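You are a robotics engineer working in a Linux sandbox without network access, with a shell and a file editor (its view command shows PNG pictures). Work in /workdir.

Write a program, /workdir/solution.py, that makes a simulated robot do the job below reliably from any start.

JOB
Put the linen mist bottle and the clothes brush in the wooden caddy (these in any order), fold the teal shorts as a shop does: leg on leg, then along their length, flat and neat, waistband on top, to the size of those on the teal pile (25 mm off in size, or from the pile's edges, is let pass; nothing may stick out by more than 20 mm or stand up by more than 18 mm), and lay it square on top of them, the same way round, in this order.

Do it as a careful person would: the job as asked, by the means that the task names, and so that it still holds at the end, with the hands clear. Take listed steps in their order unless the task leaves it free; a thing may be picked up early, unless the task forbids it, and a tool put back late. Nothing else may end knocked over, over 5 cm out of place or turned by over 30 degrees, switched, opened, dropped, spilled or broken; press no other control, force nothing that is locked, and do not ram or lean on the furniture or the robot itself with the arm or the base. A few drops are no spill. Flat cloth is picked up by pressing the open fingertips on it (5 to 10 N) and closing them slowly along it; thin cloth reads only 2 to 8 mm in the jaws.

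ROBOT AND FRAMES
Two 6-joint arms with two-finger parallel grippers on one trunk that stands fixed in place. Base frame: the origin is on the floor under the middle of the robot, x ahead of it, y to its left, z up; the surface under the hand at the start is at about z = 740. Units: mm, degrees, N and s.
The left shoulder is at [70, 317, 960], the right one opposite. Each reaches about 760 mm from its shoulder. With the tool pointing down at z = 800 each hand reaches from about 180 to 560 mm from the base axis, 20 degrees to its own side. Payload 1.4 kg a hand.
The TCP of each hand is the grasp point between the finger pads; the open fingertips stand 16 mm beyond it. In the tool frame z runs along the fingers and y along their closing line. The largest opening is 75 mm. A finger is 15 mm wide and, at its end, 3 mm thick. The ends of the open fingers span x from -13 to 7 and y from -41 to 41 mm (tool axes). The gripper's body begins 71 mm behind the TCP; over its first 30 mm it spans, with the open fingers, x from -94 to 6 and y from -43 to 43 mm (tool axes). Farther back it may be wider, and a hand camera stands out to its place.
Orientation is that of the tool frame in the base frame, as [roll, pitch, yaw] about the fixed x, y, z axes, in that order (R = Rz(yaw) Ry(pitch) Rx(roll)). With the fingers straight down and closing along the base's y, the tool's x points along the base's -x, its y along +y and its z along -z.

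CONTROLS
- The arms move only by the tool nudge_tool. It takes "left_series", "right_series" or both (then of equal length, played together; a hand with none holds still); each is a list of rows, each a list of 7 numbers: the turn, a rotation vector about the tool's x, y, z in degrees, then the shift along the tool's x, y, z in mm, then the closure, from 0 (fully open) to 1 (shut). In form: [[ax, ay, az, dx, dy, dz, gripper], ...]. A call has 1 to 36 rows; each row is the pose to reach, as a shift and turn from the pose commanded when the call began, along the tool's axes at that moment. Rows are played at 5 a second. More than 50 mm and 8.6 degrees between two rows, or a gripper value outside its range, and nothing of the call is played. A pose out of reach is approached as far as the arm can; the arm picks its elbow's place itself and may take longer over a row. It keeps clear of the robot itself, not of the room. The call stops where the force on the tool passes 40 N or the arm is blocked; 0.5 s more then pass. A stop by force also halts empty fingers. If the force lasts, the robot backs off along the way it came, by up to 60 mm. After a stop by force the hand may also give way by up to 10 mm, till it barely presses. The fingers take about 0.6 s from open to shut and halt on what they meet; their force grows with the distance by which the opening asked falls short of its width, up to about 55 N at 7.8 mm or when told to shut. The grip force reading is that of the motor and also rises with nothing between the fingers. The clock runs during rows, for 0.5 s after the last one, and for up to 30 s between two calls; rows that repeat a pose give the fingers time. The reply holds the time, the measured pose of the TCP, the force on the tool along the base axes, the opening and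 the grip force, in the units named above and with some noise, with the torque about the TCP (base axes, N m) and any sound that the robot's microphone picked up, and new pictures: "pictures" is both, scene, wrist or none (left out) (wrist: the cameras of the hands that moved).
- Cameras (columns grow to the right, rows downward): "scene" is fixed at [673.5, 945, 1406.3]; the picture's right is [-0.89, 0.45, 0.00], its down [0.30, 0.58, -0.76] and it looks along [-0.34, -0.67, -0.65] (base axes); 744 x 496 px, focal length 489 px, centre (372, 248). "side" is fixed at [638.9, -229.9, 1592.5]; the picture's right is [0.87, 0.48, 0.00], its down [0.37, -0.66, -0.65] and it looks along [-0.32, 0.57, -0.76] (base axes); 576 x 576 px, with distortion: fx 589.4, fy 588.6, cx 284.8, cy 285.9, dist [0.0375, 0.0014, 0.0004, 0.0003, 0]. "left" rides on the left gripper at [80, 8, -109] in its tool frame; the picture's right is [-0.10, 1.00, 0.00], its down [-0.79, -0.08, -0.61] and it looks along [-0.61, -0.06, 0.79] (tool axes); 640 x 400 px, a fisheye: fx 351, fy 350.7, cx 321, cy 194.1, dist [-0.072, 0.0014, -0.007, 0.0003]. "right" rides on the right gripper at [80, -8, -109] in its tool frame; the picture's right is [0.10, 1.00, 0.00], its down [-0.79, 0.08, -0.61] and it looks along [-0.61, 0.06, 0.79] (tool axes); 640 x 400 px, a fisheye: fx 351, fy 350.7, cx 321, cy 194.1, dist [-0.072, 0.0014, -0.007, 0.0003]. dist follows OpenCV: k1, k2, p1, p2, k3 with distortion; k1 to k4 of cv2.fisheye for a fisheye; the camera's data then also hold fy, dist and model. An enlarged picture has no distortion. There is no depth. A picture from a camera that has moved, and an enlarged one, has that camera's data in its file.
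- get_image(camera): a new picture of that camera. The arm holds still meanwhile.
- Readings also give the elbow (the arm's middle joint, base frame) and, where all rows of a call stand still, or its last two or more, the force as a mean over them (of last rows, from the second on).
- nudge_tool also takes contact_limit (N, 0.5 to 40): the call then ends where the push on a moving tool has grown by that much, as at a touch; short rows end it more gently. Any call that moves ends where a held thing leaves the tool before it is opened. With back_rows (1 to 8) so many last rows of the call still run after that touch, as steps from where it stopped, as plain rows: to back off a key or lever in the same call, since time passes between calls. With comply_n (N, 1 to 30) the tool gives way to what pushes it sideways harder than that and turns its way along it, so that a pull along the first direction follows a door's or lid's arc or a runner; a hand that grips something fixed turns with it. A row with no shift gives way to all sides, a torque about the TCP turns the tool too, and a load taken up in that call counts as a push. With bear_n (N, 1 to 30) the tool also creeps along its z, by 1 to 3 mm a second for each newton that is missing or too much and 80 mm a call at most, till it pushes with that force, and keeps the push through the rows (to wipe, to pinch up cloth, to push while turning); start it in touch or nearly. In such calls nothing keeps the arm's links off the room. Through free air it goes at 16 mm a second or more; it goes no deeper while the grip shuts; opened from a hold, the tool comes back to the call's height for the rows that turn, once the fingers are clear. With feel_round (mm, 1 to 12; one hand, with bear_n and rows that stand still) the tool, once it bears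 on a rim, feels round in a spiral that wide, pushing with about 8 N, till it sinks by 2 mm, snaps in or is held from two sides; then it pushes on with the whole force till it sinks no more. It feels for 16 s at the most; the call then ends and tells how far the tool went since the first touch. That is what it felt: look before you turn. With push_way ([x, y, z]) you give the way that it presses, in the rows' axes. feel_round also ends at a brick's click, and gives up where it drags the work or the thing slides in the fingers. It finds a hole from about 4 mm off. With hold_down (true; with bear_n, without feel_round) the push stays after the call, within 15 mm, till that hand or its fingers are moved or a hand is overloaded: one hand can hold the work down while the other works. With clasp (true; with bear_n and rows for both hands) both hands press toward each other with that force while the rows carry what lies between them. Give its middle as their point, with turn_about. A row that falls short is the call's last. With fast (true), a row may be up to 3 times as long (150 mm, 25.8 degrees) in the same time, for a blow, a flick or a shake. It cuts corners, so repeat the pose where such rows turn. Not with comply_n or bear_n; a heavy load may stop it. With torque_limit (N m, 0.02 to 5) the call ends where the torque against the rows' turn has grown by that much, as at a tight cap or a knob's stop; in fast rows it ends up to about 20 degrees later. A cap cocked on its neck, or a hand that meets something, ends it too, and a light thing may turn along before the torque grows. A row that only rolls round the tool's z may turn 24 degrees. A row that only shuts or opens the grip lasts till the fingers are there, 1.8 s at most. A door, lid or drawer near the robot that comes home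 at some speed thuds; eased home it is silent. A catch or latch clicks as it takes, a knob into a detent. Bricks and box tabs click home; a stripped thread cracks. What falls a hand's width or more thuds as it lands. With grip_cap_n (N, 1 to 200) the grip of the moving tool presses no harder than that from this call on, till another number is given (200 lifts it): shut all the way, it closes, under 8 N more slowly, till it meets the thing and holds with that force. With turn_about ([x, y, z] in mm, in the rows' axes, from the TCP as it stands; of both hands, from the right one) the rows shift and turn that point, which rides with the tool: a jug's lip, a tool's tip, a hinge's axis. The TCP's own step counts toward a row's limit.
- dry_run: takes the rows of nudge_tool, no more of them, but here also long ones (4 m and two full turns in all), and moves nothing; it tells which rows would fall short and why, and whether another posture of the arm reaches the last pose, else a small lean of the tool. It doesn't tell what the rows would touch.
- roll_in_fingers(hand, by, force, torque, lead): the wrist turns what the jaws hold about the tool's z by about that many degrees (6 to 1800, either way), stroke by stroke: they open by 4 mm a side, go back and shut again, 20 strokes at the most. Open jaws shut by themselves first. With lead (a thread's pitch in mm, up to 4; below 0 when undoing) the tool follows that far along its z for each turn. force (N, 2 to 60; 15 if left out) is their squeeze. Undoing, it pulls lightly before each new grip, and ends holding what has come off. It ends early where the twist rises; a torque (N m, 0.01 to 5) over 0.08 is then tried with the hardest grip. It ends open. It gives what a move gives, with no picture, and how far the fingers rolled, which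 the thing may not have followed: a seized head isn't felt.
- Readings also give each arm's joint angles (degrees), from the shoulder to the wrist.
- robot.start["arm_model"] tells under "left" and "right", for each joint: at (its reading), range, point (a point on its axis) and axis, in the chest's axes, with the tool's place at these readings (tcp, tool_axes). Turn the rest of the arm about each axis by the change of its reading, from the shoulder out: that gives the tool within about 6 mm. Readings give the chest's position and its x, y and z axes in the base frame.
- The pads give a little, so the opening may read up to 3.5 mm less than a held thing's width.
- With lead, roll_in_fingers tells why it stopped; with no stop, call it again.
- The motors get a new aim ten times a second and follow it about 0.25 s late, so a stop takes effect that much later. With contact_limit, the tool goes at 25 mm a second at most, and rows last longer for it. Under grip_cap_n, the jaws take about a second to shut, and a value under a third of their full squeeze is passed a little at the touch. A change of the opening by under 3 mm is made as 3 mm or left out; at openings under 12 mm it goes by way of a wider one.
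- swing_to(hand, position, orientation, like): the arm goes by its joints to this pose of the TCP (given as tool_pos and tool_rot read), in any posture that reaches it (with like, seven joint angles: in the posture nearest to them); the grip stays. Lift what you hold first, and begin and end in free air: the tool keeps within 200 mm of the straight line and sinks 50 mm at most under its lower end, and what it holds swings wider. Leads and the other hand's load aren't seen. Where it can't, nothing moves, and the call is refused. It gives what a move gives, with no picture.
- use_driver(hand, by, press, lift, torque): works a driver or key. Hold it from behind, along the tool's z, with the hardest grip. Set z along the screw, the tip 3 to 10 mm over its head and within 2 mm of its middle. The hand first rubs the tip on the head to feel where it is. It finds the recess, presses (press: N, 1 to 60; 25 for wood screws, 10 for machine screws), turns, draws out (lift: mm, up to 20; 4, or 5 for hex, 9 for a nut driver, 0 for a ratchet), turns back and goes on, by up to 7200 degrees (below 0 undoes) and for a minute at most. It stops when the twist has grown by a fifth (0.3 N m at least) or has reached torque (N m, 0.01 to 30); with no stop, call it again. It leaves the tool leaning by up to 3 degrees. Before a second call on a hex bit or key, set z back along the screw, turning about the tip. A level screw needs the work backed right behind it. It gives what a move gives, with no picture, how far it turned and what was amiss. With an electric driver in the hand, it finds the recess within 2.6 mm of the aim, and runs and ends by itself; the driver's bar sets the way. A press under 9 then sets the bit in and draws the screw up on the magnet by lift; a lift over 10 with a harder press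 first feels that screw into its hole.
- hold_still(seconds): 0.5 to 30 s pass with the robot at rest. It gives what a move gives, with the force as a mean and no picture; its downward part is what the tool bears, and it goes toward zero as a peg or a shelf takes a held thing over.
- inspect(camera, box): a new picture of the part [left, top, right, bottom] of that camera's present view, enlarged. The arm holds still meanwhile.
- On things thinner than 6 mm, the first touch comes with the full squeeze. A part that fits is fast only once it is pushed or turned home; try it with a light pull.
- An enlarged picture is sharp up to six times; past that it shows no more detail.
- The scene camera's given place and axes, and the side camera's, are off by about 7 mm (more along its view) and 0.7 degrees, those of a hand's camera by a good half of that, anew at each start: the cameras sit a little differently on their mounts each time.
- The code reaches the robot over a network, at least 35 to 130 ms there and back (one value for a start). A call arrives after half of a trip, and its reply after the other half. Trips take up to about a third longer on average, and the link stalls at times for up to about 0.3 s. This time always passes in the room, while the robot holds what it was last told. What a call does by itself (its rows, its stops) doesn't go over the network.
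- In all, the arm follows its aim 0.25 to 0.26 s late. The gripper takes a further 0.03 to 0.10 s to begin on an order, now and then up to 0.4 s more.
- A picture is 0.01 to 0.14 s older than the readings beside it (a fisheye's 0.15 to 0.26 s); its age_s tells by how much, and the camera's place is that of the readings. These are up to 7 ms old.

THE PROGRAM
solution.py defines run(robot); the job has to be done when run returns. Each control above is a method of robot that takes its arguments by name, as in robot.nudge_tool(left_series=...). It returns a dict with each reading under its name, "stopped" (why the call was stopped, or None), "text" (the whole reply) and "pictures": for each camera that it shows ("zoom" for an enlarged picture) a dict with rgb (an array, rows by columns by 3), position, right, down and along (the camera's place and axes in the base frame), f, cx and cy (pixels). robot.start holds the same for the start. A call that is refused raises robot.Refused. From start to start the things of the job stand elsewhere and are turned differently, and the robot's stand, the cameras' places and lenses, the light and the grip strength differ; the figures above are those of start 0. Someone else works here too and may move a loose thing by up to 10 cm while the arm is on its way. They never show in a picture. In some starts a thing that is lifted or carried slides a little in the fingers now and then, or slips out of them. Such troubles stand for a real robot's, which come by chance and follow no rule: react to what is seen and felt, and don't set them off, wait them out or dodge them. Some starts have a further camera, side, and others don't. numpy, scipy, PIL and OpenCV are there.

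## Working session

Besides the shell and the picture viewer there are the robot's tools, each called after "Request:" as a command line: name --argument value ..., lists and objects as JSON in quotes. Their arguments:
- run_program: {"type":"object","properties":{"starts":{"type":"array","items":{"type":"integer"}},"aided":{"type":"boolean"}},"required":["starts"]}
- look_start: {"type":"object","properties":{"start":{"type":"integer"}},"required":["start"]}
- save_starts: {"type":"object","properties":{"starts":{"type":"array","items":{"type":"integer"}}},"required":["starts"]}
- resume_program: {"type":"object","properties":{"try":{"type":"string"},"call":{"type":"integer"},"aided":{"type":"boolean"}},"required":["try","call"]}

Start 0 reads:
t: 0.0
left_tool_pos: [158.4, 539.2, 1004.4]
left_tool_rot: [179.4, -0.2, -179.8]
left_contact_force: [0.6, 0.0, 0.3]
left_wrist_torque: [0.01, 0.0, -0.04]
left_finger_gap: 74.9
left_gripper_force: 0.0
left_joint angles: [-58.9, 1.2, 0.0, 97.9, 80.5, 90.5, -58.7]
left_elbow: [73.1, 321.9, 1223.8]
right_tool_pos: [273.1, 2.4, 953.4]
right_tool_rot: [179.5, -0.1, -179.6]
right_contact_force: [-0.3, -0.4, -0.3]
right_wrist_torque: [0.02, 0.0, 0.01]
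right_finger_gap: 74.9
right_gripper_force: 0.2
right_joint angles: [49.5, 27.9, 0.0, 75.8, 76.0, 89.6, 49.2]
right_elbow: [153.1, -191.1, 1192.8]
chest position: [-0.0, 0.0, 960.1]
chest axes: [[1.0, 0.0, 0.0], [0.0, 1.0, 0.0], [0.0, 0.0, 1.0]]
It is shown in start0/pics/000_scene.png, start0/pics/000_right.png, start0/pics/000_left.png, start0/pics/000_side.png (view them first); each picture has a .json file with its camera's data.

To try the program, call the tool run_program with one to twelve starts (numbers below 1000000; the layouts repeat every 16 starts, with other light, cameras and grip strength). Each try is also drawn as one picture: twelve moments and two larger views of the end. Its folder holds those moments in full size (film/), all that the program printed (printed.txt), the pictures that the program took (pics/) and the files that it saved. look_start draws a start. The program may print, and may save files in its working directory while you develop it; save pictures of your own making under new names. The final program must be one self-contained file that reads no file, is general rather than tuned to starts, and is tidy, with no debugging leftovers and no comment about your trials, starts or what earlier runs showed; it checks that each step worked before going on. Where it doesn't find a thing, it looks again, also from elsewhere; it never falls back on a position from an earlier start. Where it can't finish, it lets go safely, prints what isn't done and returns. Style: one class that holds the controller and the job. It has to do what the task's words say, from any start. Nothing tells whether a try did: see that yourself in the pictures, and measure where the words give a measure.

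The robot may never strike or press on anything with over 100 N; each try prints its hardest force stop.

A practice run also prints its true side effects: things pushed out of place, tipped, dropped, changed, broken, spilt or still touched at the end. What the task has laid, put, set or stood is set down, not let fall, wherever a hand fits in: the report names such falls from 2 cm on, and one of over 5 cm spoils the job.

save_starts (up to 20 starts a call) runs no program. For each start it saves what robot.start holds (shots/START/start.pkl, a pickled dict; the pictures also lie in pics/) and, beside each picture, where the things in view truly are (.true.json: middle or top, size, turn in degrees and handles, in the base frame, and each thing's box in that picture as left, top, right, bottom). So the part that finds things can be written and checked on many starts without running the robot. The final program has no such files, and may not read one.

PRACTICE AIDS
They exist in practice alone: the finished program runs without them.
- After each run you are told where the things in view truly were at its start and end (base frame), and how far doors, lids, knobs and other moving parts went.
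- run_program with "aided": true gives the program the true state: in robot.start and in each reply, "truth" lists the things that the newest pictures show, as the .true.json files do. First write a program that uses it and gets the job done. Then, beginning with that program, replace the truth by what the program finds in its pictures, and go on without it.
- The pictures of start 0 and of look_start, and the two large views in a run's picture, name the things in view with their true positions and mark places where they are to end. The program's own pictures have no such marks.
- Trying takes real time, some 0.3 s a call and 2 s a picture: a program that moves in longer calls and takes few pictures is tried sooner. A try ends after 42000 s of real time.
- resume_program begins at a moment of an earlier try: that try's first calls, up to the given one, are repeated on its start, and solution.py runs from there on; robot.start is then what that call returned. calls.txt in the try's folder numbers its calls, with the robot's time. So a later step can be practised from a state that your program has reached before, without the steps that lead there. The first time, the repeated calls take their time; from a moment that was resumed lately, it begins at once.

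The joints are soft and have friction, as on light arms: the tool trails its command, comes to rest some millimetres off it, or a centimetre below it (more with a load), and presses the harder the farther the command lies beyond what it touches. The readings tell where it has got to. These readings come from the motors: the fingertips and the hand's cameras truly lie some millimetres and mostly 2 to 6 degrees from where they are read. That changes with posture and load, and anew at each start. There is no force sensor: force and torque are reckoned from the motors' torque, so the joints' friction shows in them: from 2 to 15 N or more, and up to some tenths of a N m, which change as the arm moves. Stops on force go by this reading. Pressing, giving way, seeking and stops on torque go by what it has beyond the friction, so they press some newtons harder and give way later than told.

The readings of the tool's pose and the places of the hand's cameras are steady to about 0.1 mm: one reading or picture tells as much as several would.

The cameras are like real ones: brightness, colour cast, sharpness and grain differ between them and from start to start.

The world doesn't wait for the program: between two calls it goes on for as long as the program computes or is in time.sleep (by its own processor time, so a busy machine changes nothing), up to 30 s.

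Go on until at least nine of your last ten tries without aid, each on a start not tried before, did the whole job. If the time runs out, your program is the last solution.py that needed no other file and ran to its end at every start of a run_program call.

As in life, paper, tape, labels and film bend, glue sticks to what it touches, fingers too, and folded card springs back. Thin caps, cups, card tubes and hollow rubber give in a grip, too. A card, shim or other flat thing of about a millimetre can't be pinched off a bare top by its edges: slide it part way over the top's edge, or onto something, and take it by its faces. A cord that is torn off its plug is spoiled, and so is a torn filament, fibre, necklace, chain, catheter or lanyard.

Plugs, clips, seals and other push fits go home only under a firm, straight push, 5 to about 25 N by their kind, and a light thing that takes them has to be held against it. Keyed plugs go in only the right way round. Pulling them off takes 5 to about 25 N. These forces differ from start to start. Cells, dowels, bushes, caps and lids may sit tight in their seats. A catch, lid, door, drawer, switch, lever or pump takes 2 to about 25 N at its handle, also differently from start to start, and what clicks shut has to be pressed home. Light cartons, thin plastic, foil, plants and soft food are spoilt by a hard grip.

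```bash
cd /workdir; ls -laR . | head -50; cat start0/pics/*.json; nproc; free -g; python3 -c "import numpy, scipy, cv2, PIL; print(numpy.__version__, scipy.__version__, cv2.__version__, PIL.__version__)"; python3 --version; pip list 2>/dev/null
```

```text
.:
total 16
drwxr-xr-x  4 agent agent 4096 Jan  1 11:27 .
drwxr-xr-x 22 root  root  4096 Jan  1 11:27 ..
drwxr-xr-x  2 agent agent 4096 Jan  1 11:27 pics
drwxr-xr-x  3 agent agent 4096 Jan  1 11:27 start0

./pics:
total 8
drwxr-xr-x 2 agent agent 4096 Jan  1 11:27 .
drwxr-xr-x 4 agent agent 4096 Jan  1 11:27 ..

./start0:
total 12
drwxr-xr-x 3 agent agent 4096 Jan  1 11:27 .
drwxr-xr-x 4 agent agent 4096 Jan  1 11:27 ..
drwxr-xr-x 2 agent agent 4096 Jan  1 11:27 pics

./start0/pics:
total 1600
drwxr-xr-x 2 agent agent   4096 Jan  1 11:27 .
drwxr-xr-x 3 agent agent   4096 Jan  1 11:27 ..
-rw-r--r-- 1 agent agent    271 Jan  1  1970 000_left.json
-rw-r--r-- 1 agent agent 316829 Jan  1  1970 000_left.png
-rw-r--r-- 1 agent agent    269 Jan  1  1970 000_right.json
-rw-r--r-- 1 agent agent 298704 Jan  1  1970 000_right.png
-rw-r--r-- 1 agent agent    196 Jan  1  1970 000_scene.json
-rw-r--r-- 1 agent agent 477870 Jan  1  1970 000_scene.png
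-rw-r--r-- 1 agent agent    272 Jan  1  1970 000_side.json
-rw-r--r-- 1 agent agent 512105 Jan  1  1970 000_side.png
{"position": [79.0, 545.6, 1112.8], "right": [0.0928, 0.9956, 0.0116], "down": [0.7897, -0.0807, 0.6081], "along": [0.6065, -0.0473, -0.7937], "f": 351.0, "cx": 321.0, "cy": 194.1, "fy": 350.7, "dist": [-0.072, 0.0014, -0.007, 0.0003], "model": "fisheye", "age_s": 0.157}{"position": [192.2, -7.6, 1062.1], "right": [-0.1046, 0.9945, 0.0101], "down": [0.788, 0.0767, 0.6109], "along": [0.6067, 0.0717, -0.7917], "f": 351.0, "cx": 321.0, "cy": 194.1, "fy": 350.7, "dist": [-0.072, 0.0014, -0.007, 0.0003], "model": "fisheye", "age_s": 0.205}{"position": [673.5, 945.0, 1406.3], "right": [-0.8921, 0.4519, 0.0], "down": [0.2955, 0.5833, -0.7566], "along": [-0.3419, -0.6749, -0.6539], "f": 489.1, "cx": 372.0, "cy": 248.0, "age_s": 0.034}{"position": [638.9, -229.9, 1592.5], "right": [0.8745, 0.485, 0.0], "down": [0.3687, -0.6647, -0.6497], "along": [-0.3151, 0.5682, -0.7602], "f": 589.4, "cx": 284.8, "cy": 285.9, "fy": 588.6, "dist": [0.0375, 0.0014, 0.0004, 0.0003, 0], "model": "radial", "age_s": 0.046}2
               total        used        free      shared  buff/cache   available
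Mem:               3           0           3           0           0           3
Swap:              0           0           0
2.3.5 1.16.1 4.12.0 12.3.0
Python 3.13.15
```

View /workdir/start0/pics/000_scene.png

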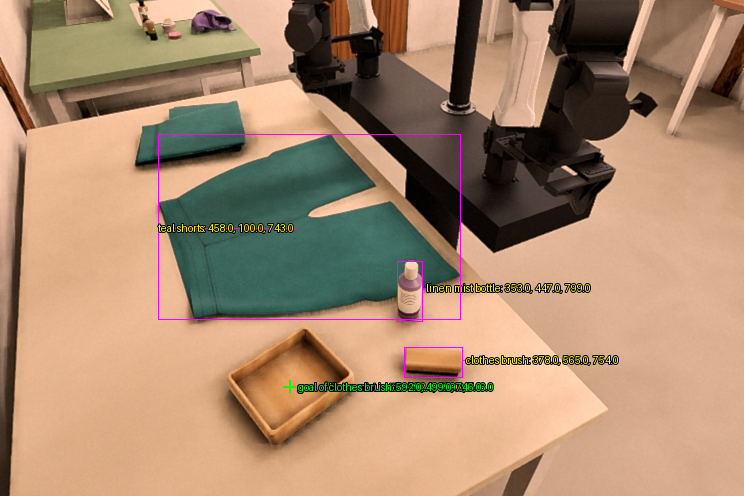

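View /workdir/start0/pics/000_side.png

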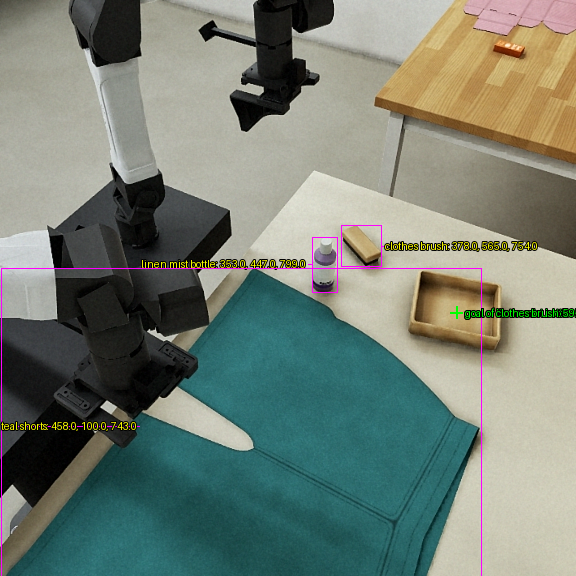

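View /workdir/start0/pics/000_right.png

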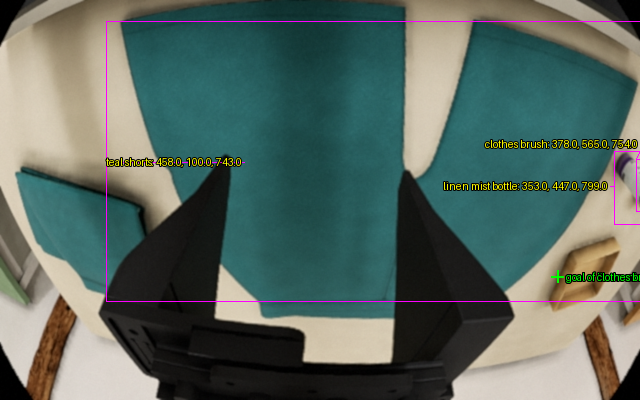

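View /workdir/start0/pics/000_left.png

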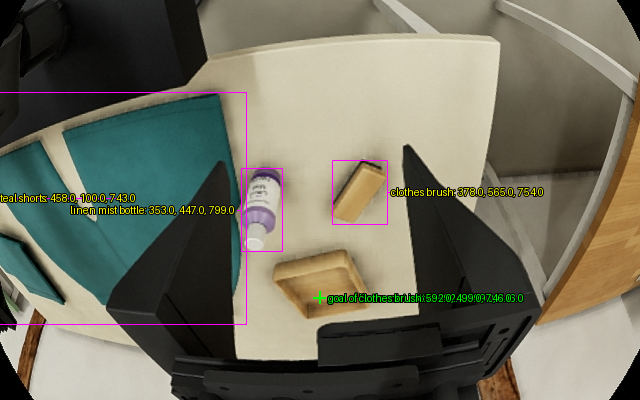

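Request:
save_starts --starts '[0,1,2,3,4,5,6,7,8,9,10,11,12,13,14,15]'

```text
shots/0: start.pkl, pics/000_scene.true.json, pics/000_right.true.json, pics/000_left.true.json, pics/000_side.true.json
shots/1: start.pkl, pics/000_scene.true.json, pics/000_right.true.json, pics/000_left.true.json, pics/000_side.true.json
shots/2: start.pkl, pics/000_scene.true.json, pics/000_right.true.json, pics/000_left.true.json, pics/000_side.true.json
shots/3: start.pkl, pics/000_scene.true.json, pics/000_right.true.json, pics/000_left.true.json, pics/000_side.true.json
shots/4: start.pkl, pics/000_scene.true.json, pics/000_right.true.json, pics/000_left.true.json, pics/000_side.true.json
shots/5: start.pkl, pics/000_scene.true.json, pics/000_right.true.json, pics/000_left.true.json, pics/000_side.true.json
shots/6: start.pkl, pics/000_scene.true.json, pics/000_right.true.json, pics/000_left.true.json, pics/000_side.true.json
shots/7: start.pkl, pics/000_scene.true.json, pics/000_right.true.json, pics/000_left.true.json, pics/000_side.true.json
shots/8: start.pkl, pics/000_scene.true.json, pics/000_right.true.json, pics/000_left.true.json, pics/000_side.true.json
shots/9: start.pkl, pics/000_scene.true.json, pics/000_right.true.json, pics/000_left.true.json, pics/000_side.true.json
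shots/10: start.pkl, pics/000_scene.true.json, pics/000_right.true.json, pics/000_left.true.json, pics/000_side.true.json
shots/11: start.pkl, pics/000_scene.true.json, pics/000_right.true.json, pics/000_left.true.json, pics/000_side.true.json
shots/12: start.pkl, pics/000_scene.true.json, pics/000_right.true.json, pics/000_left.true.json, pics/000_side.true.json
shots/13: start.pkl, pics/000_scene.true.json, pics/000_right.true.json, pics/000_left.true.json, pics/000_side.true.json
shots/14: start.pkl, pics/000_scene.true.json, pics/000_right.true.json, pics/000_left.true.json, pics/000_side.true.json
shots/15: start.pkl, pics/000_scene.true.json, pics/000_right.true.json, pics/000_left.true.json, pics/000_side.true.json
```

```bash
cd /workdir; ls shots/0 shots/0/pics; cat shots/0/pics/000_scene.true.json; echo; python3 -c "
import pickle
s=pickle.load(open('shots/0/start.pkl','rb'))
for k,v in s.items():
    if k=='pictures':
        for c,p in v.items(): print(c,{kk:(vv if kk!='rgb' else vv.shape) for kk,vv in p.items()})
    else: print(k,':',v)
"
```

```text
shots/0:
pics
start.pkl

shots/0/pics:
000_left.json
000_left.png
000_left.true.json
000_right.json
000_right.png
000_right.true.json
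000_scene.json
000_scene.png
000_scene.true.json
000_side.json
000_side.png
000_side.true.json
{"time_s": 0.0, "things": [{"name": "linen mist bottle", "centre": [353.0, 447.0, 799.0], "size": [40.0, 40.0, 118.0], "yaw": -89.0, "tilt": 0, "foot_top_z": [740.0, 858.0], "box": [397, 261, 422, 321]}, {"name": "wooden caddy", "top": [592.0, 499.0, 746.0], "size": [114.0, 134.0], "yaw": -76.0}, {"name": "clothes brush", "centre": [378.0, 565.0, 754.0], "size": [90.0, 36.0, 28.0], "yaw": -31.0, "tilt": 0, "foot_top_z": [740.0, 768.0], "box": [404, 347, 462, 377]}, {"name": "teal shorts", "centre": [458.0, 100.0, 743.0], "corners": [[699.0, 295.0, 751.0], [220.0, 417.0, 746.0], [220.0, -217.0, 746.0], [700.0, -98.0, 747.0]], "top_z": 758.0, "own_corners": [[220.0, 417.0, 746.0], [220.0, -217.0, 746.0], [700.0, -98.0, 747.0], [699.0, 295.0, 751.0]], "lies_open": 1.0, "neck": [700.0, 100.0, 742.0], "box": [158, 134, 460, 319]}]}
stopped : None
text : t: 0.0
left_tool_pos: [158.4, 539.2, 1004.4]
left_tool_rot: [179.4, -0.2, -179.8]
left_contact_force: [0.6, 0.0, 0.3]
left_wrist_torque: [0.01, 0.0, -0.04]
left_finger_gap: 74.9
left_gripper_force: 0.0
left_joint angles: [-58.9, 1.2, 0.0, 97.9, 80.5, 90.5, -58.7]
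left_elbow: [73.1, 321.9, 1223.8]
right_tool_pos: [273.1, 2.4, 953.4]
right_tool_rot: [179.5, -0.1, -179.6]
right_contact_force: [-0.3, -0.4, -0.3]
right_wrist_torque: [0.02, 0.0, 0.01]
right_finger_gap: 74.9
right_gripper_force: 0.2
right_joint angles: [49.5, 27.9, 0.0, 75.8, 76.0, 89.6, 49.2]
right_elbow: [153.1, -191.1, 1192.8]
chest position: [-0.0, 0.0, 960.1]
chest axes: [[1.0, 0.0, 0.0], [0.0, 1.0, 0.0], [0.0, 0.0, 1.0]]
t : 0.0
left_tool_pos : [158.4, 539.2, 1004.4]
left_tool_rot : [179.4, -0.2, -179.8]
left_contact_force : [0.6, 0.0, 0.3]
left_wrist_torque : [0.01, 0.0, -0.04]
left_finger_gap : 74.9
left_gripper_force : 0.0
left_joint angles : [-58.9, 1.2, 0.0, 97.9, 80.5, 90.5, -58.7]
left_elbow : [73.1, 321.9, 1223.8]
right_tool_pos : [273.1, 2.4, 953.4]
right_tool_rot : [179.5, -0.1, -179.6]
right_contact_force : [-0.3, -0.4, -0.3]
right_wrist_torque : [0.02, 0.0, 0.01]
right_finger_gap : 74.9
right_gripper_force : 0.2
right_joint angles : [49.5, 27.9, 0.0, 75.8, 76.0, 89.6, 49.2]
right_elbow : [153.1, -191.1, 1192.8]
chest position : [-0.0, 0.0, 960.1]
chest axes : [[1.0, 0.0, 0.0], [0.0, 1.0, 0.0], [0.0, 0.0, 1.0]]
scene {'position': array([ 673.5,  945. , 1406.3]), 'right': array([-0.8921,  0.4519,  0.    ]), 'down': array([ 0.2955,  0.5833, -0.7566]), 'along': array([-0.3419, -0.6749, -0.6539]), 'f': 489.1, 'cx': 372.0, 'cy': 248.0, 'age_s': 0.034, 'rgb': (496, 744, 3)}
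right {'position': array([ 192.2,   -7.6, 1062.1]), 'right': array([-0.1046,  0.9945,  0.0101]), 'down': array([0.788 , 0.0767, 0.6109]), 'along': array([ 0.6067,  0.0717, -0.7917]), 'f': 351.0, 'cx': 321.0, 'cy': 194.1, 'fy': 350.7, 'dist': array([-0.072 ,  0.0014, -0.007 ,  0.0003]), 'model': 'fisheye', 'age_s': 0.205, 'rgb': (400, 640, 3)}
left {'position': array([  79. ,  545.6, 1112.8]), 'right': array([0.0928, 0.9956, 0.0116]), 'down': array([ 0.7897, -0.0807,  0.6081]), 'along': array([ 0.6065, -0.0473, -0.7937]), 'f': 351.0, 'cx': 321.0, 'cy': 194.1, 'fy': 350.7, 'dist': array([-0.072 ,  0.0014, -0.007 ,  0.0003]), 'model': 'fisheye', 'age_s': 0.157, 'rgb': (400, 640, 3)}
side {'position': array([ 638.9, -229.9, 1592.5]), 'right': array([0.8745, 0.485 , 0.    ]), 'down': array([ 0.3687, -0.6647, -0.6497]), 'along': array([-0.3151,  0.5682, -0.7602]), 'f': 589.4, 'cx': 284.8, 'cy': 285.9, 'fy': 588.6, 'dist': array([0.0375, 0.0014, 0.0004, 0.0003, 0.    ]), 'model': 'radial', 'age_s': 0.046, 'rgb': (576, 576, 3)}
arm_model : {'left': {'at': [-58.94, 1.16, 0.0, 97.92, 80.5, 90.47, -58.72], 'range': [[-148.0, 173.0], [-88.0, 118.0], [0.0, 0.0], [2.0, 175.0], [-88.0, 88.0], [2.0, 178.0], [-118.0, 118.0]], 'point': [[60.0, 300.0, -40.9], [70.3, 317.1, 0.0], [70.3, 317.1, 0.0], [73.1, 321.7, 263.9], [202.8, 537.0, 284.5], [223.5, 571.4, 210.8], [203.0, 537.9, 175.2]], 'axis': [[0.0, 0.0, -1.0], [-0.8566, 0.516, 0.0], [0.0, 0.0, 0.0], [-0.8566, 0.516, 0.0], [-0.8566, 0.516, 0.0], [0.516, 0.8566, 0.0075], [0.0031, -0.0106, 0.9999]], 'slides': [False, False, False, False, False, False, False], 'tcp': [158.6, 539.1, 44.4], 'tool_axes': [[-1.0, -0.0038, 0.0031], [-0.0038, 0.9999, 0.0106], [-0.0031, 0.0106, -0.9999]]}, 'right': {'at': [49.51, 27.87, 0.0, 75.84, 75.99, 89.62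, 49.16], 'range': [[-148.0, 173.0], [-88.0, 118.0], [0.0, 0.0], [2.0, 175.0], [-88.0, 88.0], [2.0, 178.0], [-118.0, 118.0]], 'point': [[60.0, -300.0, -40.9], [73.0, -284.8, 0.0], [73.0, -284.8, 0.0], [153.1, -190.9, 233.4], [316.9, 0.9, 233.6], [342.8, 31.2, 159.8], [317.1, 1.5, 124.3]], 'axis': [[0.0, 0.0, 1.0], [-0.7605, 0.6494, 0.0], [0.0, 0.0, 0.0], [-0.7605, 0.6494, 0.0], [-0.7605, 0.6494, 0.0], [-0.6494, -0.7605, -0.0053], [-0.0016, 0.0084, -1.0]], 'slides': [False, False, False, False, False, False, False], 'tcp': [272.9, 2.3, -6.6], 'tool_axes': [[-1.0, -0.0061, 0.0016], [-0.0061, 0.9999, 0.0084], [-0.0016, 0.0084, -1.0]]}}
```

```bash
cd /workdir; mkdir -p dev; cat > dev/montage.py <<'EOF'
import sys, numpy as np
from PIL import Image, ImageDraw
def montage(files, cols, out, scale=1.0, labels=None):
    ims=[Image.open(f).convert('RGB') if isinstance(f,str) else Image.fromarray(f) for f in files]
    w=max(i.width for i in ims); h=max(i.height for i in ims)
    w2,h2=int(w*scale),int(h*scale)
    rows=(len(ims)+cols-1)//cols
    M=Image.new('RGB',(w2*cols,h2*rows))
    for k,i in enumerate(ims):
        i=i.resize((int(i.width*scale),int(i.height*scale)),Image.LANCZOS)
        d=ImageDraw.Draw(i); d.text((3,3),labels[k] if labels else (files[k][-34:] if isinstance(files[k],str) else str(k)),fill=(255,255,0))
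        M.paste(i,((k%cols)*w2,(k//cols)*h2))
    M.save(out)
if __name__=='__main__':
    montage(sys.argv[4:],int(sys.argv[2]),sys.argv[1],float(sys.argv[3]))
EOF
python3 dev/montage.py dev/m1.png 3 0.85 $(for i in 0 1 2 3 4 5 6 7; do echo shots/$i/pics/000_scene.png; done)
python3 dev/montage.py dev/m2.png 3 0.85 $(for i in 8 9 10 11 12 13 14 15; do echo shots/$i/pics/000_scene.png; done)
python3 -c "
import json,pickle
for i in range(16):
    s=pickle.load(open(f'shots/{i}/start.pkl','rb'))
    print(i, s['left_tool_pos'], s['right_tool_pos'], s['pictures']['scene']['position'], list(s['pictures']))
    seen=set()
    for c in ['scene','side','left','right']:
        for t in json.load(open(f'shots/{i}/pics/000_{c}.true.json'))['things']:
            if t['name'] in seen: continue
            seen.add(t['name'])
            print('   ',{k:v for k,v in t.items() if k not in ('box','own_corners','tilt','lies_open')})
"
```

```text
0 [158.4, 539.2, 1004.4] [273.1, 2.4, 953.4] [ 673.5  945.  1406.3] ['scene', 'right', 'left', 'side']
    {'name': 'linen mist bottle', 'centre': [353.0, 447.0, 799.0], 'size': [40.0, 40.0, 118.0], 'yaw': -89.0, 'foot_top_z': [740.0, 858.0]}
    {'name': 'wooden caddy', 'top': [592.0, 499.0, 746.0], 'size': [114.0, 134.0], 'yaw': -76.0}
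    {'name': 'clothes brush', 'centre': [378.0, 565.0, 754.0], 'size': [90.0, 36.0, 28.0], 'yaw': -31.0, 'foot_top_z': [740.0, 768.0]}
    {'name': 'teal shorts', 'centre': [458.0, 100.0, 743.0], 'corners': [[699.0, 295.0, 751.0], [220.0, 417.0, 746.0], [220.0, -217.0, 746.0], [700.0, -98.0, 747.0]], 'top_z': 758.0, 'neck': [700.0, 100.0, 742.0]}
1 [274.1, 285.8, 952.5] [269.3, 44.1, 953.3] [ 220.8  816.5 1611.8] ['scene', 'right', 'left', 'side']
    {'name': 'linen mist bottle', 'centre': [310.0, 467.0, 799.0], 'size': [40.0, 40.0, 118.0], 'yaw': -114.0, 'foot_top_z': [740.0, 858.0]}
    {'name': 'wooden caddy', 'top': [531.0, 526.0, 746.0], 'size': [114.0, 134.0], 'yaw': -54.0}
    {'name': 'clothes brush', 'centre': [329.0, 539.0, 754.0], 'size': [90.0, 36.0, 28.0], 'yaw': -16.0, 'foot_top_z': [740.0, 768.0]}
    {'name': 'teal shorts', 'centre': [458.0, 100.0, 743.0], 'corners': [[699.0, 295.0, 751.0], [220.0, 417.0, 746.0], [220.0, -217.0, 746.0], [700.0, -98.0, 747.0]], 'top_z': 758.0, 'neck': [700.0, 100.0, 742.0]}
2 [296.1, 315.9, 1018.2] [272.9, 6.0, 953.1] [ 871.5  799.1 1417.7] ['scene', 'right', 'left', 'side']
    {'name': 'linen mist bottle', 'centre': [288.0, 453.0, 799.0], 'size': [40.0, 40.0, 118.0], 'yaw': -79.0, 'foot_top_z': [740.0, 858.0]}
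    {'name': 'wooden caddy', 'top': [581.0, 505.0, 746.0], 'size': [114.0, 134.0], 'yaw': -92.0}
    {'name': 'clothes brush', 'centre': [392.0, 534.0, 754.0], 'size': [90.0, 36.0, 28.0], 'yaw': 22.0, 'foot_top_z': [740.0, 768.0]}
    {'name': 'teal shorts', 'centre': [458.0, 100.0, 743.0], 'corners': [[699.0, 295.0, 751.0], [220.0, 417.0, 746.0], [220.0, -217.0, 746.0], [700.0, -98.0, 747.0]], 'top_z': 758.0, 'neck': [700.0, 100.0, 742.0]}
3 [281.9, 395.3, 952.6] [273.1, 14.6, 953.5] [-643.4  284.3 1662.1] ['scene', 'right', 'left', 'side']
    {'name': 'linen mist bottle', 'centre': [280.0, 467.0, 799.0], 'size': [40.0, 40.0, 118.0], 'yaw': -96.0, 'foot_top_z': [740.0, 858.0]}
    {'name': 'wooden caddy', 'top': [535.0, 512.0, 746.0], 'size': [114.0, 134.0], 'yaw': -124.0}
    {'name': 'clothes brush', 'centre': [284.0, 559.0, 754.0], 'size': [90.0, 36.0, 28.0], 'yaw': 7.0, 'foot_top_z': [740.0, 768.0]}
    {'name': 'teal shorts', 'centre': [458.0, 100.0, 743.0], 'corners': [[699.0, 295.0, 751.0], [220.0, 417.0, 746.0], [220.0, -217.0, 746.0], [700.0, -98.0, 747.0]], 'top_z': 758.0, 'neck': [700.0, 100.0, 742.0]}
4 [314.9, 464.7, 953.0] [269.5, 42.3, 953.7] [ 854.6  525.4 1622. ] ['scene', 'right', 'left', 'side']
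    {'name': 'linen mist bottle', 'centre': [400.0, 465.0, 799.0], 'size': [40.0, 40.0, 118.0], 'yaw': -82.0, 'foot_top_z': [740.0, 858.0]}
    {'name': 'wooden caddy', 'top': [556.0, 512.0, 746.0], 'size': [114.0, 134.0], 'yaw': -114.0}
    {'name': 'clothes brush', 'centre': [377.0, 578.0, 754.0], 'size': [90.0, 36.0, 28.0], 'yaw': 20.0, 'foot_top_z': [740.0, 768.0]}
    {'name': 'teal shorts', 'centre': [458.0, 100.0, 743.0], 'corners': [[699.0, 295.0, 751.0], [220.0, 417.0, 746.0], [220.0, -217.0, 746.0], [700.0, -98.0, 747.0]], 'top_z': 758.0, 'neck': [700.0, 100.0, 742.0]}
5 [254.2, 352.9, 952.5] [273.1, 7.5, 953.4] [ 702.8 -431.  1411.3] ['scene', 'right', 'left', 'side']
    {'name': 'linen mist bottle', 'centre': [456.0, 432.0, 799.0], 'size': [40.0, 40.0, 118.0], 'yaw': -91.0, 'foot_top_z': [740.0, 858.0]}
    {'name': 'wooden caddy', 'top': [592.0, 512.0, 746.0], 'size': [114.0, 134.0], 'yaw': -68.0}
    {'name': 'clothes brush', 'centre': [263.0, 469.0, 754.0], 'size': [90.0, 36.0, 28.0], 'yaw': -16.0, 'foot_top_z': [740.0, 768.0]}
    {'name': 'teal shorts', 'centre': [458.0, 100.0, 743.0], 'corners': [[699.0, 295.0, 751.0], [220.0, 417.0, 746.0], [220.0, -217.0, 746.0], [700.0, -98.0, 747.0]], 'top_z': 758.0, 'neck': [700.0, 100.0, 742.0]}
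6 [186.3, 630.1, 953.6] [273.0, 14.8, 953.5] [ 763.7 -129.1 1623.2] ['scene', 'right', 'left', 'side']
    {'name': 'linen mist bottle', 'centre': [367.0, 472.0, 799.0], 'size': [40.0, 40.0, 118.0], 'yaw': -84.0, 'foot_top_z': [740.0, 858.0]}
    {'name': 'wooden caddy', 'top': [576.0, 516.0, 746.0], 'size': [114.0, 134.0], 'yaw': -61.0}
    {'name': 'clothes brush', 'centre': [351.0, 554.0, 754.0], 'size': [90.0, 36.0, 28.0], 'yaw': -26.0, 'foot_top_z': [740.0, 768.0]}
    {'name': 'teal shorts', 'centre': [458.0, 100.0, 743.0], 'corners': [[699.0, 295.0, 751.0], [220.0, 417.0, 746.0], [220.0, -217.0, 746.0], [700.0, -98.0, 747.0]], 'top_z': 758.0, 'neck': [700.0, 100.0, 742.0]}
7 [294.2, 445.9, 1008.6] [269.1, 48.3, 953.5] [ 426.   968.8 1472.2] ['scene', 'right', 'left', 'side']
    {'name': 'linen mist bottle', 'centre': [301.0, 455.0, 799.0], 'size': [40.0, 40.0, 118.0], 'yaw': -109.0, 'foot_top_z': [740.0, 858.0]}
    {'name': 'wooden caddy', 'top': [526.0, 516.0, 746.0], 'size': [114.0, 134.0], 'yaw': -63.0}
    {'name': 'clothes brush', 'centre': [266.0, 544.0, 754.0], 'size': [90.0, 36.0, 28.0], 'yaw': -46.0, 'foot_top_z': [740.0, 768.0]}
    {'name': 'teal shorts', 'centre': [458.0, 100.0, 743.0], 'corners': [[699.0, 295.0, 751.0], [220.0, 417.0, 746.0], [220.0, -217.0, 746.0], [700.0, -98.0, 747.0]], 'top_z': 758.0, 'neck': [700.0, 100.0, 742.0]}
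8 [186.9, 627.9, 953.3] [272.7, 18.9, 953.7] [ 360.7 1018.8 1363.1] ['scene', 'right', 'left', 'side']
    {'name': 'linen mist bottle', 'centre': [395.0, 433.0, 799.0], 'size': [40.0, 40.0, 118.0], 'yaw': -83.0, 'foot_top_z': [740.0, 858.0]}
    {'name': 'wooden caddy', 'top': [598.0, 467.0, 746.0], 'size': [114.0, 134.0], 'yaw': -67.0}
    {'name': 'clothes brush', 'centre': [321.0, 576.0, 754.0], 'size': [90.0, 36.0, 28.0], 'yaw': -43.0, 'foot_top_z': [740.0, 768.0]}
    {'name': 'teal shorts', 'centre': [458.0, 100.0, 743.0], 'corners': [[699.0, 295.0, 751.0], [220.0, 417.0, 746.0], [220.0, -217.0, 746.0], [700.0, -98.0, 747.0]], 'top_z': 758.0, 'neck': [700.0, 100.0, 742.0]}
9 [187.3, 630.2, 952.8] [271.0, 33.5, 953.6] [ 437.3  774.6 1616.3] ['scene', 'right', 'left', 'side']
    {'name': 'linen mist bottle', 'centre': [380.0, 464.0, 799.0], 'size': [40.0, 40.0, 118.0], 'yaw': -88.0, 'foot_top_z': [740.0, 858.0]}
    {'name': 'wooden caddy', 'top': [541.0, 495.0, 746.0], 'size': [114.0, 134.0], 'yaw': -97.0}
    {'name': 'clothes brush', 'centre': [281.0, 529.0, 754.0], 'size': [90.0, 36.0, 28.0], 'yaw': -15.0, 'foot_top_z': [740.0, 768.0]}
    {'name': 'teal shorts', 'centre': [458.0, 100.0, 743.0], 'corners': [[699.0, 295.0, 751.0], [220.0, 417.0, 746.0], [220.0, -217.0, 746.0], [700.0, -98.0, 747.0]], 'top_z': 758.0, 'neck': [700.0, 100.0, 742.0]}
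10 [186.6, 631.1, 953.2] [271.6, 39.1, 975.2] [ 542.5  813.1 1600.3] ['scene', 'right', 'left', 'side']
    {'name': 'linen mist bottle', 'centre': [427.0, 440.0, 799.0], 'size': [40.0, 40.0, 118.0], 'yaw': -110.0, 'foot_top_z': [740.0, 858.0]}
    {'name': 'wooden caddy', 'top': [591.0, 494.0, 746.0], 'size': [114.0, 134.0], 'yaw': -106.0}
    {'name': 'clothes brush', 'centre': [302.0, 542.0, 754.0], 'size': [90.0, 36.0, 28.0], 'yaw': -45.0, 'foot_top_z': [740.0, 768.0]}
    {'name': 'teal shorts', 'centre': [458.0, 100.0, 743.0], 'corners': [[699.0, 295.0, 751.0], [220.0, 417.0, 746.0], [220.0, -217.0, 746.0], [700.0, -98.0, 747.0]], 'top_z': 758.0, 'neck': [700.0, 100.0, 742.0]}
11 [338.6, 437.9, 953.5] [271.6, 41.7, 953.3] [-192.3 1015.5 1635.9] ['scene', 'right', 'left', 'side']
    {'name': 'linen mist bottle', 'centre': [393.0, 449.0, 799.0], 'size': [40.0, 40.0, 118.0], 'yaw': -67.0, 'foot_top_z': [740.0, 858.0]}
    {'name': 'wooden caddy', 'top': [559.0, 512.0, 746.0], 'size': [114.0, 134.0], 'yaw': -94.0}
    {'name': 'clothes brush', 'centre': [393.0, 604.0, 754.0], 'size': [90.0, 36.0, 28.0], 'yaw': 18.0, 'foot_top_z': [740.0, 768.0]}
    {'name': 'teal shorts', 'centre': [458.0, 100.0, 743.0], 'corners': [[699.0, 295.0, 751.0], [220.0, 417.0, 746.0], [220.0, -217.0, 746.0], [700.0, -98.0, 747.0]], 'top_z': 758.0, 'neck': [700.0, 100.0, 742.0]}
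12 [342.2, 389.7, 953.1] [269.5, 49.7, 953.0] [ 757.3  897.7 1435.6] ['scene', 'right', 'left', 'side']
    {'name': 'linen mist bottle', 'centre': [367.0, 458.0, 799.0], 'size': [40.0, 40.0, 118.0], 'yaw': -115.0, 'foot_top_z': [740.0, 858.0]}
    {'name': 'wooden caddy', 'top': [535.0, 533.0, 746.0], 'size': [114.0, 134.0], 'yaw': -56.0}
    {'name': 'clothes brush', 'centre': [363.0, 571.0, 754.0], 'size': [90.0, 36.0, 28.0], 'yaw': -24.0, 'foot_top_z': [740.0, 768.0]}
    {'name': 'teal shorts', 'centre': [458.0, 100.0, 743.0], 'corners': [[699.0, 295.0, 751.0], [220.0, 417.0, 746.0], [220.0, -217.0, 746.0], [700.0, -98.0, 747.0]], 'top_z': 758.0, 'neck': [700.0, 100.0, 742.0]}
13 [158.8, 538.0, 1010.4] [273.0, 31.2, 952.9] [ 556.2 -267.7 1604.3] ['scene', 'right', 'left', 'side']
    {'name': 'linen mist bottle', 'centre': [261.0, 470.0, 799.0], 'size': [40.0, 40.0, 118.0], 'yaw': -123.0, 'foot_top_z': [740.0, 858.0]}
    {'name': 'wooden caddy', 'top': [535.0, 484.0, 746.0], 'size': [114.0, 134.0], 'yaw': -84.0}
    {'name': 'clothes brush', 'centre': [367.0, 457.0, 754.0], 'size': [90.0, 36.0, 28.0], 'yaw': -45.0, 'foot_top_z': [740.0, 768.0]}
    {'name': 'teal shorts', 'centre': [458.0, 100.0, 743.0], 'corners': [[699.0, 295.0, 751.0], [220.0, 417.0, 746.0], [220.0, -217.0, 746.0], [700.0, -98.0, 747.0]], 'top_z': 758.0, 'neck': [700.0, 100.0, 742.0]}
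14 [273.0, 331.5, 1021.2] [274.3, 7.1, 953.0] [ 444.5 -241.5 1599.6] ['scene', 'right', 'left', 'side']
    {'name': 'linen mist bottle', 'centre': [365.0, 466.0, 799.0], 'size': [40.0, 40.0, 118.0], 'yaw': -116.0, 'foot_top_z': [740.0, 858.0]}
    {'name': 'wooden caddy', 'top': [563.0, 515.0, 746.0], 'size': [114.0, 134.0], 'yaw': -88.0}
    {'name': 'clothes brush', 'centre': [352.0, 582.0, 754.0], 'size': [90.0, 36.0, 28.0], 'yaw': 23.0, 'foot_top_z': [740.0, 768.0]}
    {'name': 'teal shorts', 'centre': [458.0, 100.0, 743.0], 'corners': [[699.0, 295.0, 751.0], [220.0, 417.0, 746.0], [220.0, -217.0, 746.0], [700.0, -98.0, 747.0]], 'top_z': 758.0, 'neck': [700.0, 100.0, 742.0]}
15 [283.8, 386.4, 952.7] [272.7, 19.4, 953.5] [ 377.8  800.1 1613.1] ['scene', 'right', 'left', 'side']
    {'name': 'linen mist bottle', 'centre': [345.0, 469.0, 799.0], 'size': [40.0, 40.0, 118.0], 'yaw': -97.0, 'foot_top_z': [740.0, 858.0]}
    {'name': 'wooden caddy', 'top': [517.0, 520.0, 746.0], 'size': [114.0, 134.0], 'yaw': -114.0}
    {'name': 'clothes brush', 'centre': [351.0, 569.0, 754.0], 'size': [90.0, 36.0, 28.0], 'yaw': -3.0, 'foot_top_z': [740.0, 768.0]}
    {'name': 'teal shorts', 'centre': [458.0, 100.0, 743.0], 'corners': [[699.0, 295.0, 751.0], [220.0, 417.0, 746.0], [220.0, -217.0, 746.0], [700.0, -98.0, 747.0]], 'top_z': 758.0, 'neck': [700.0, 100.0, 742.0]}
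```

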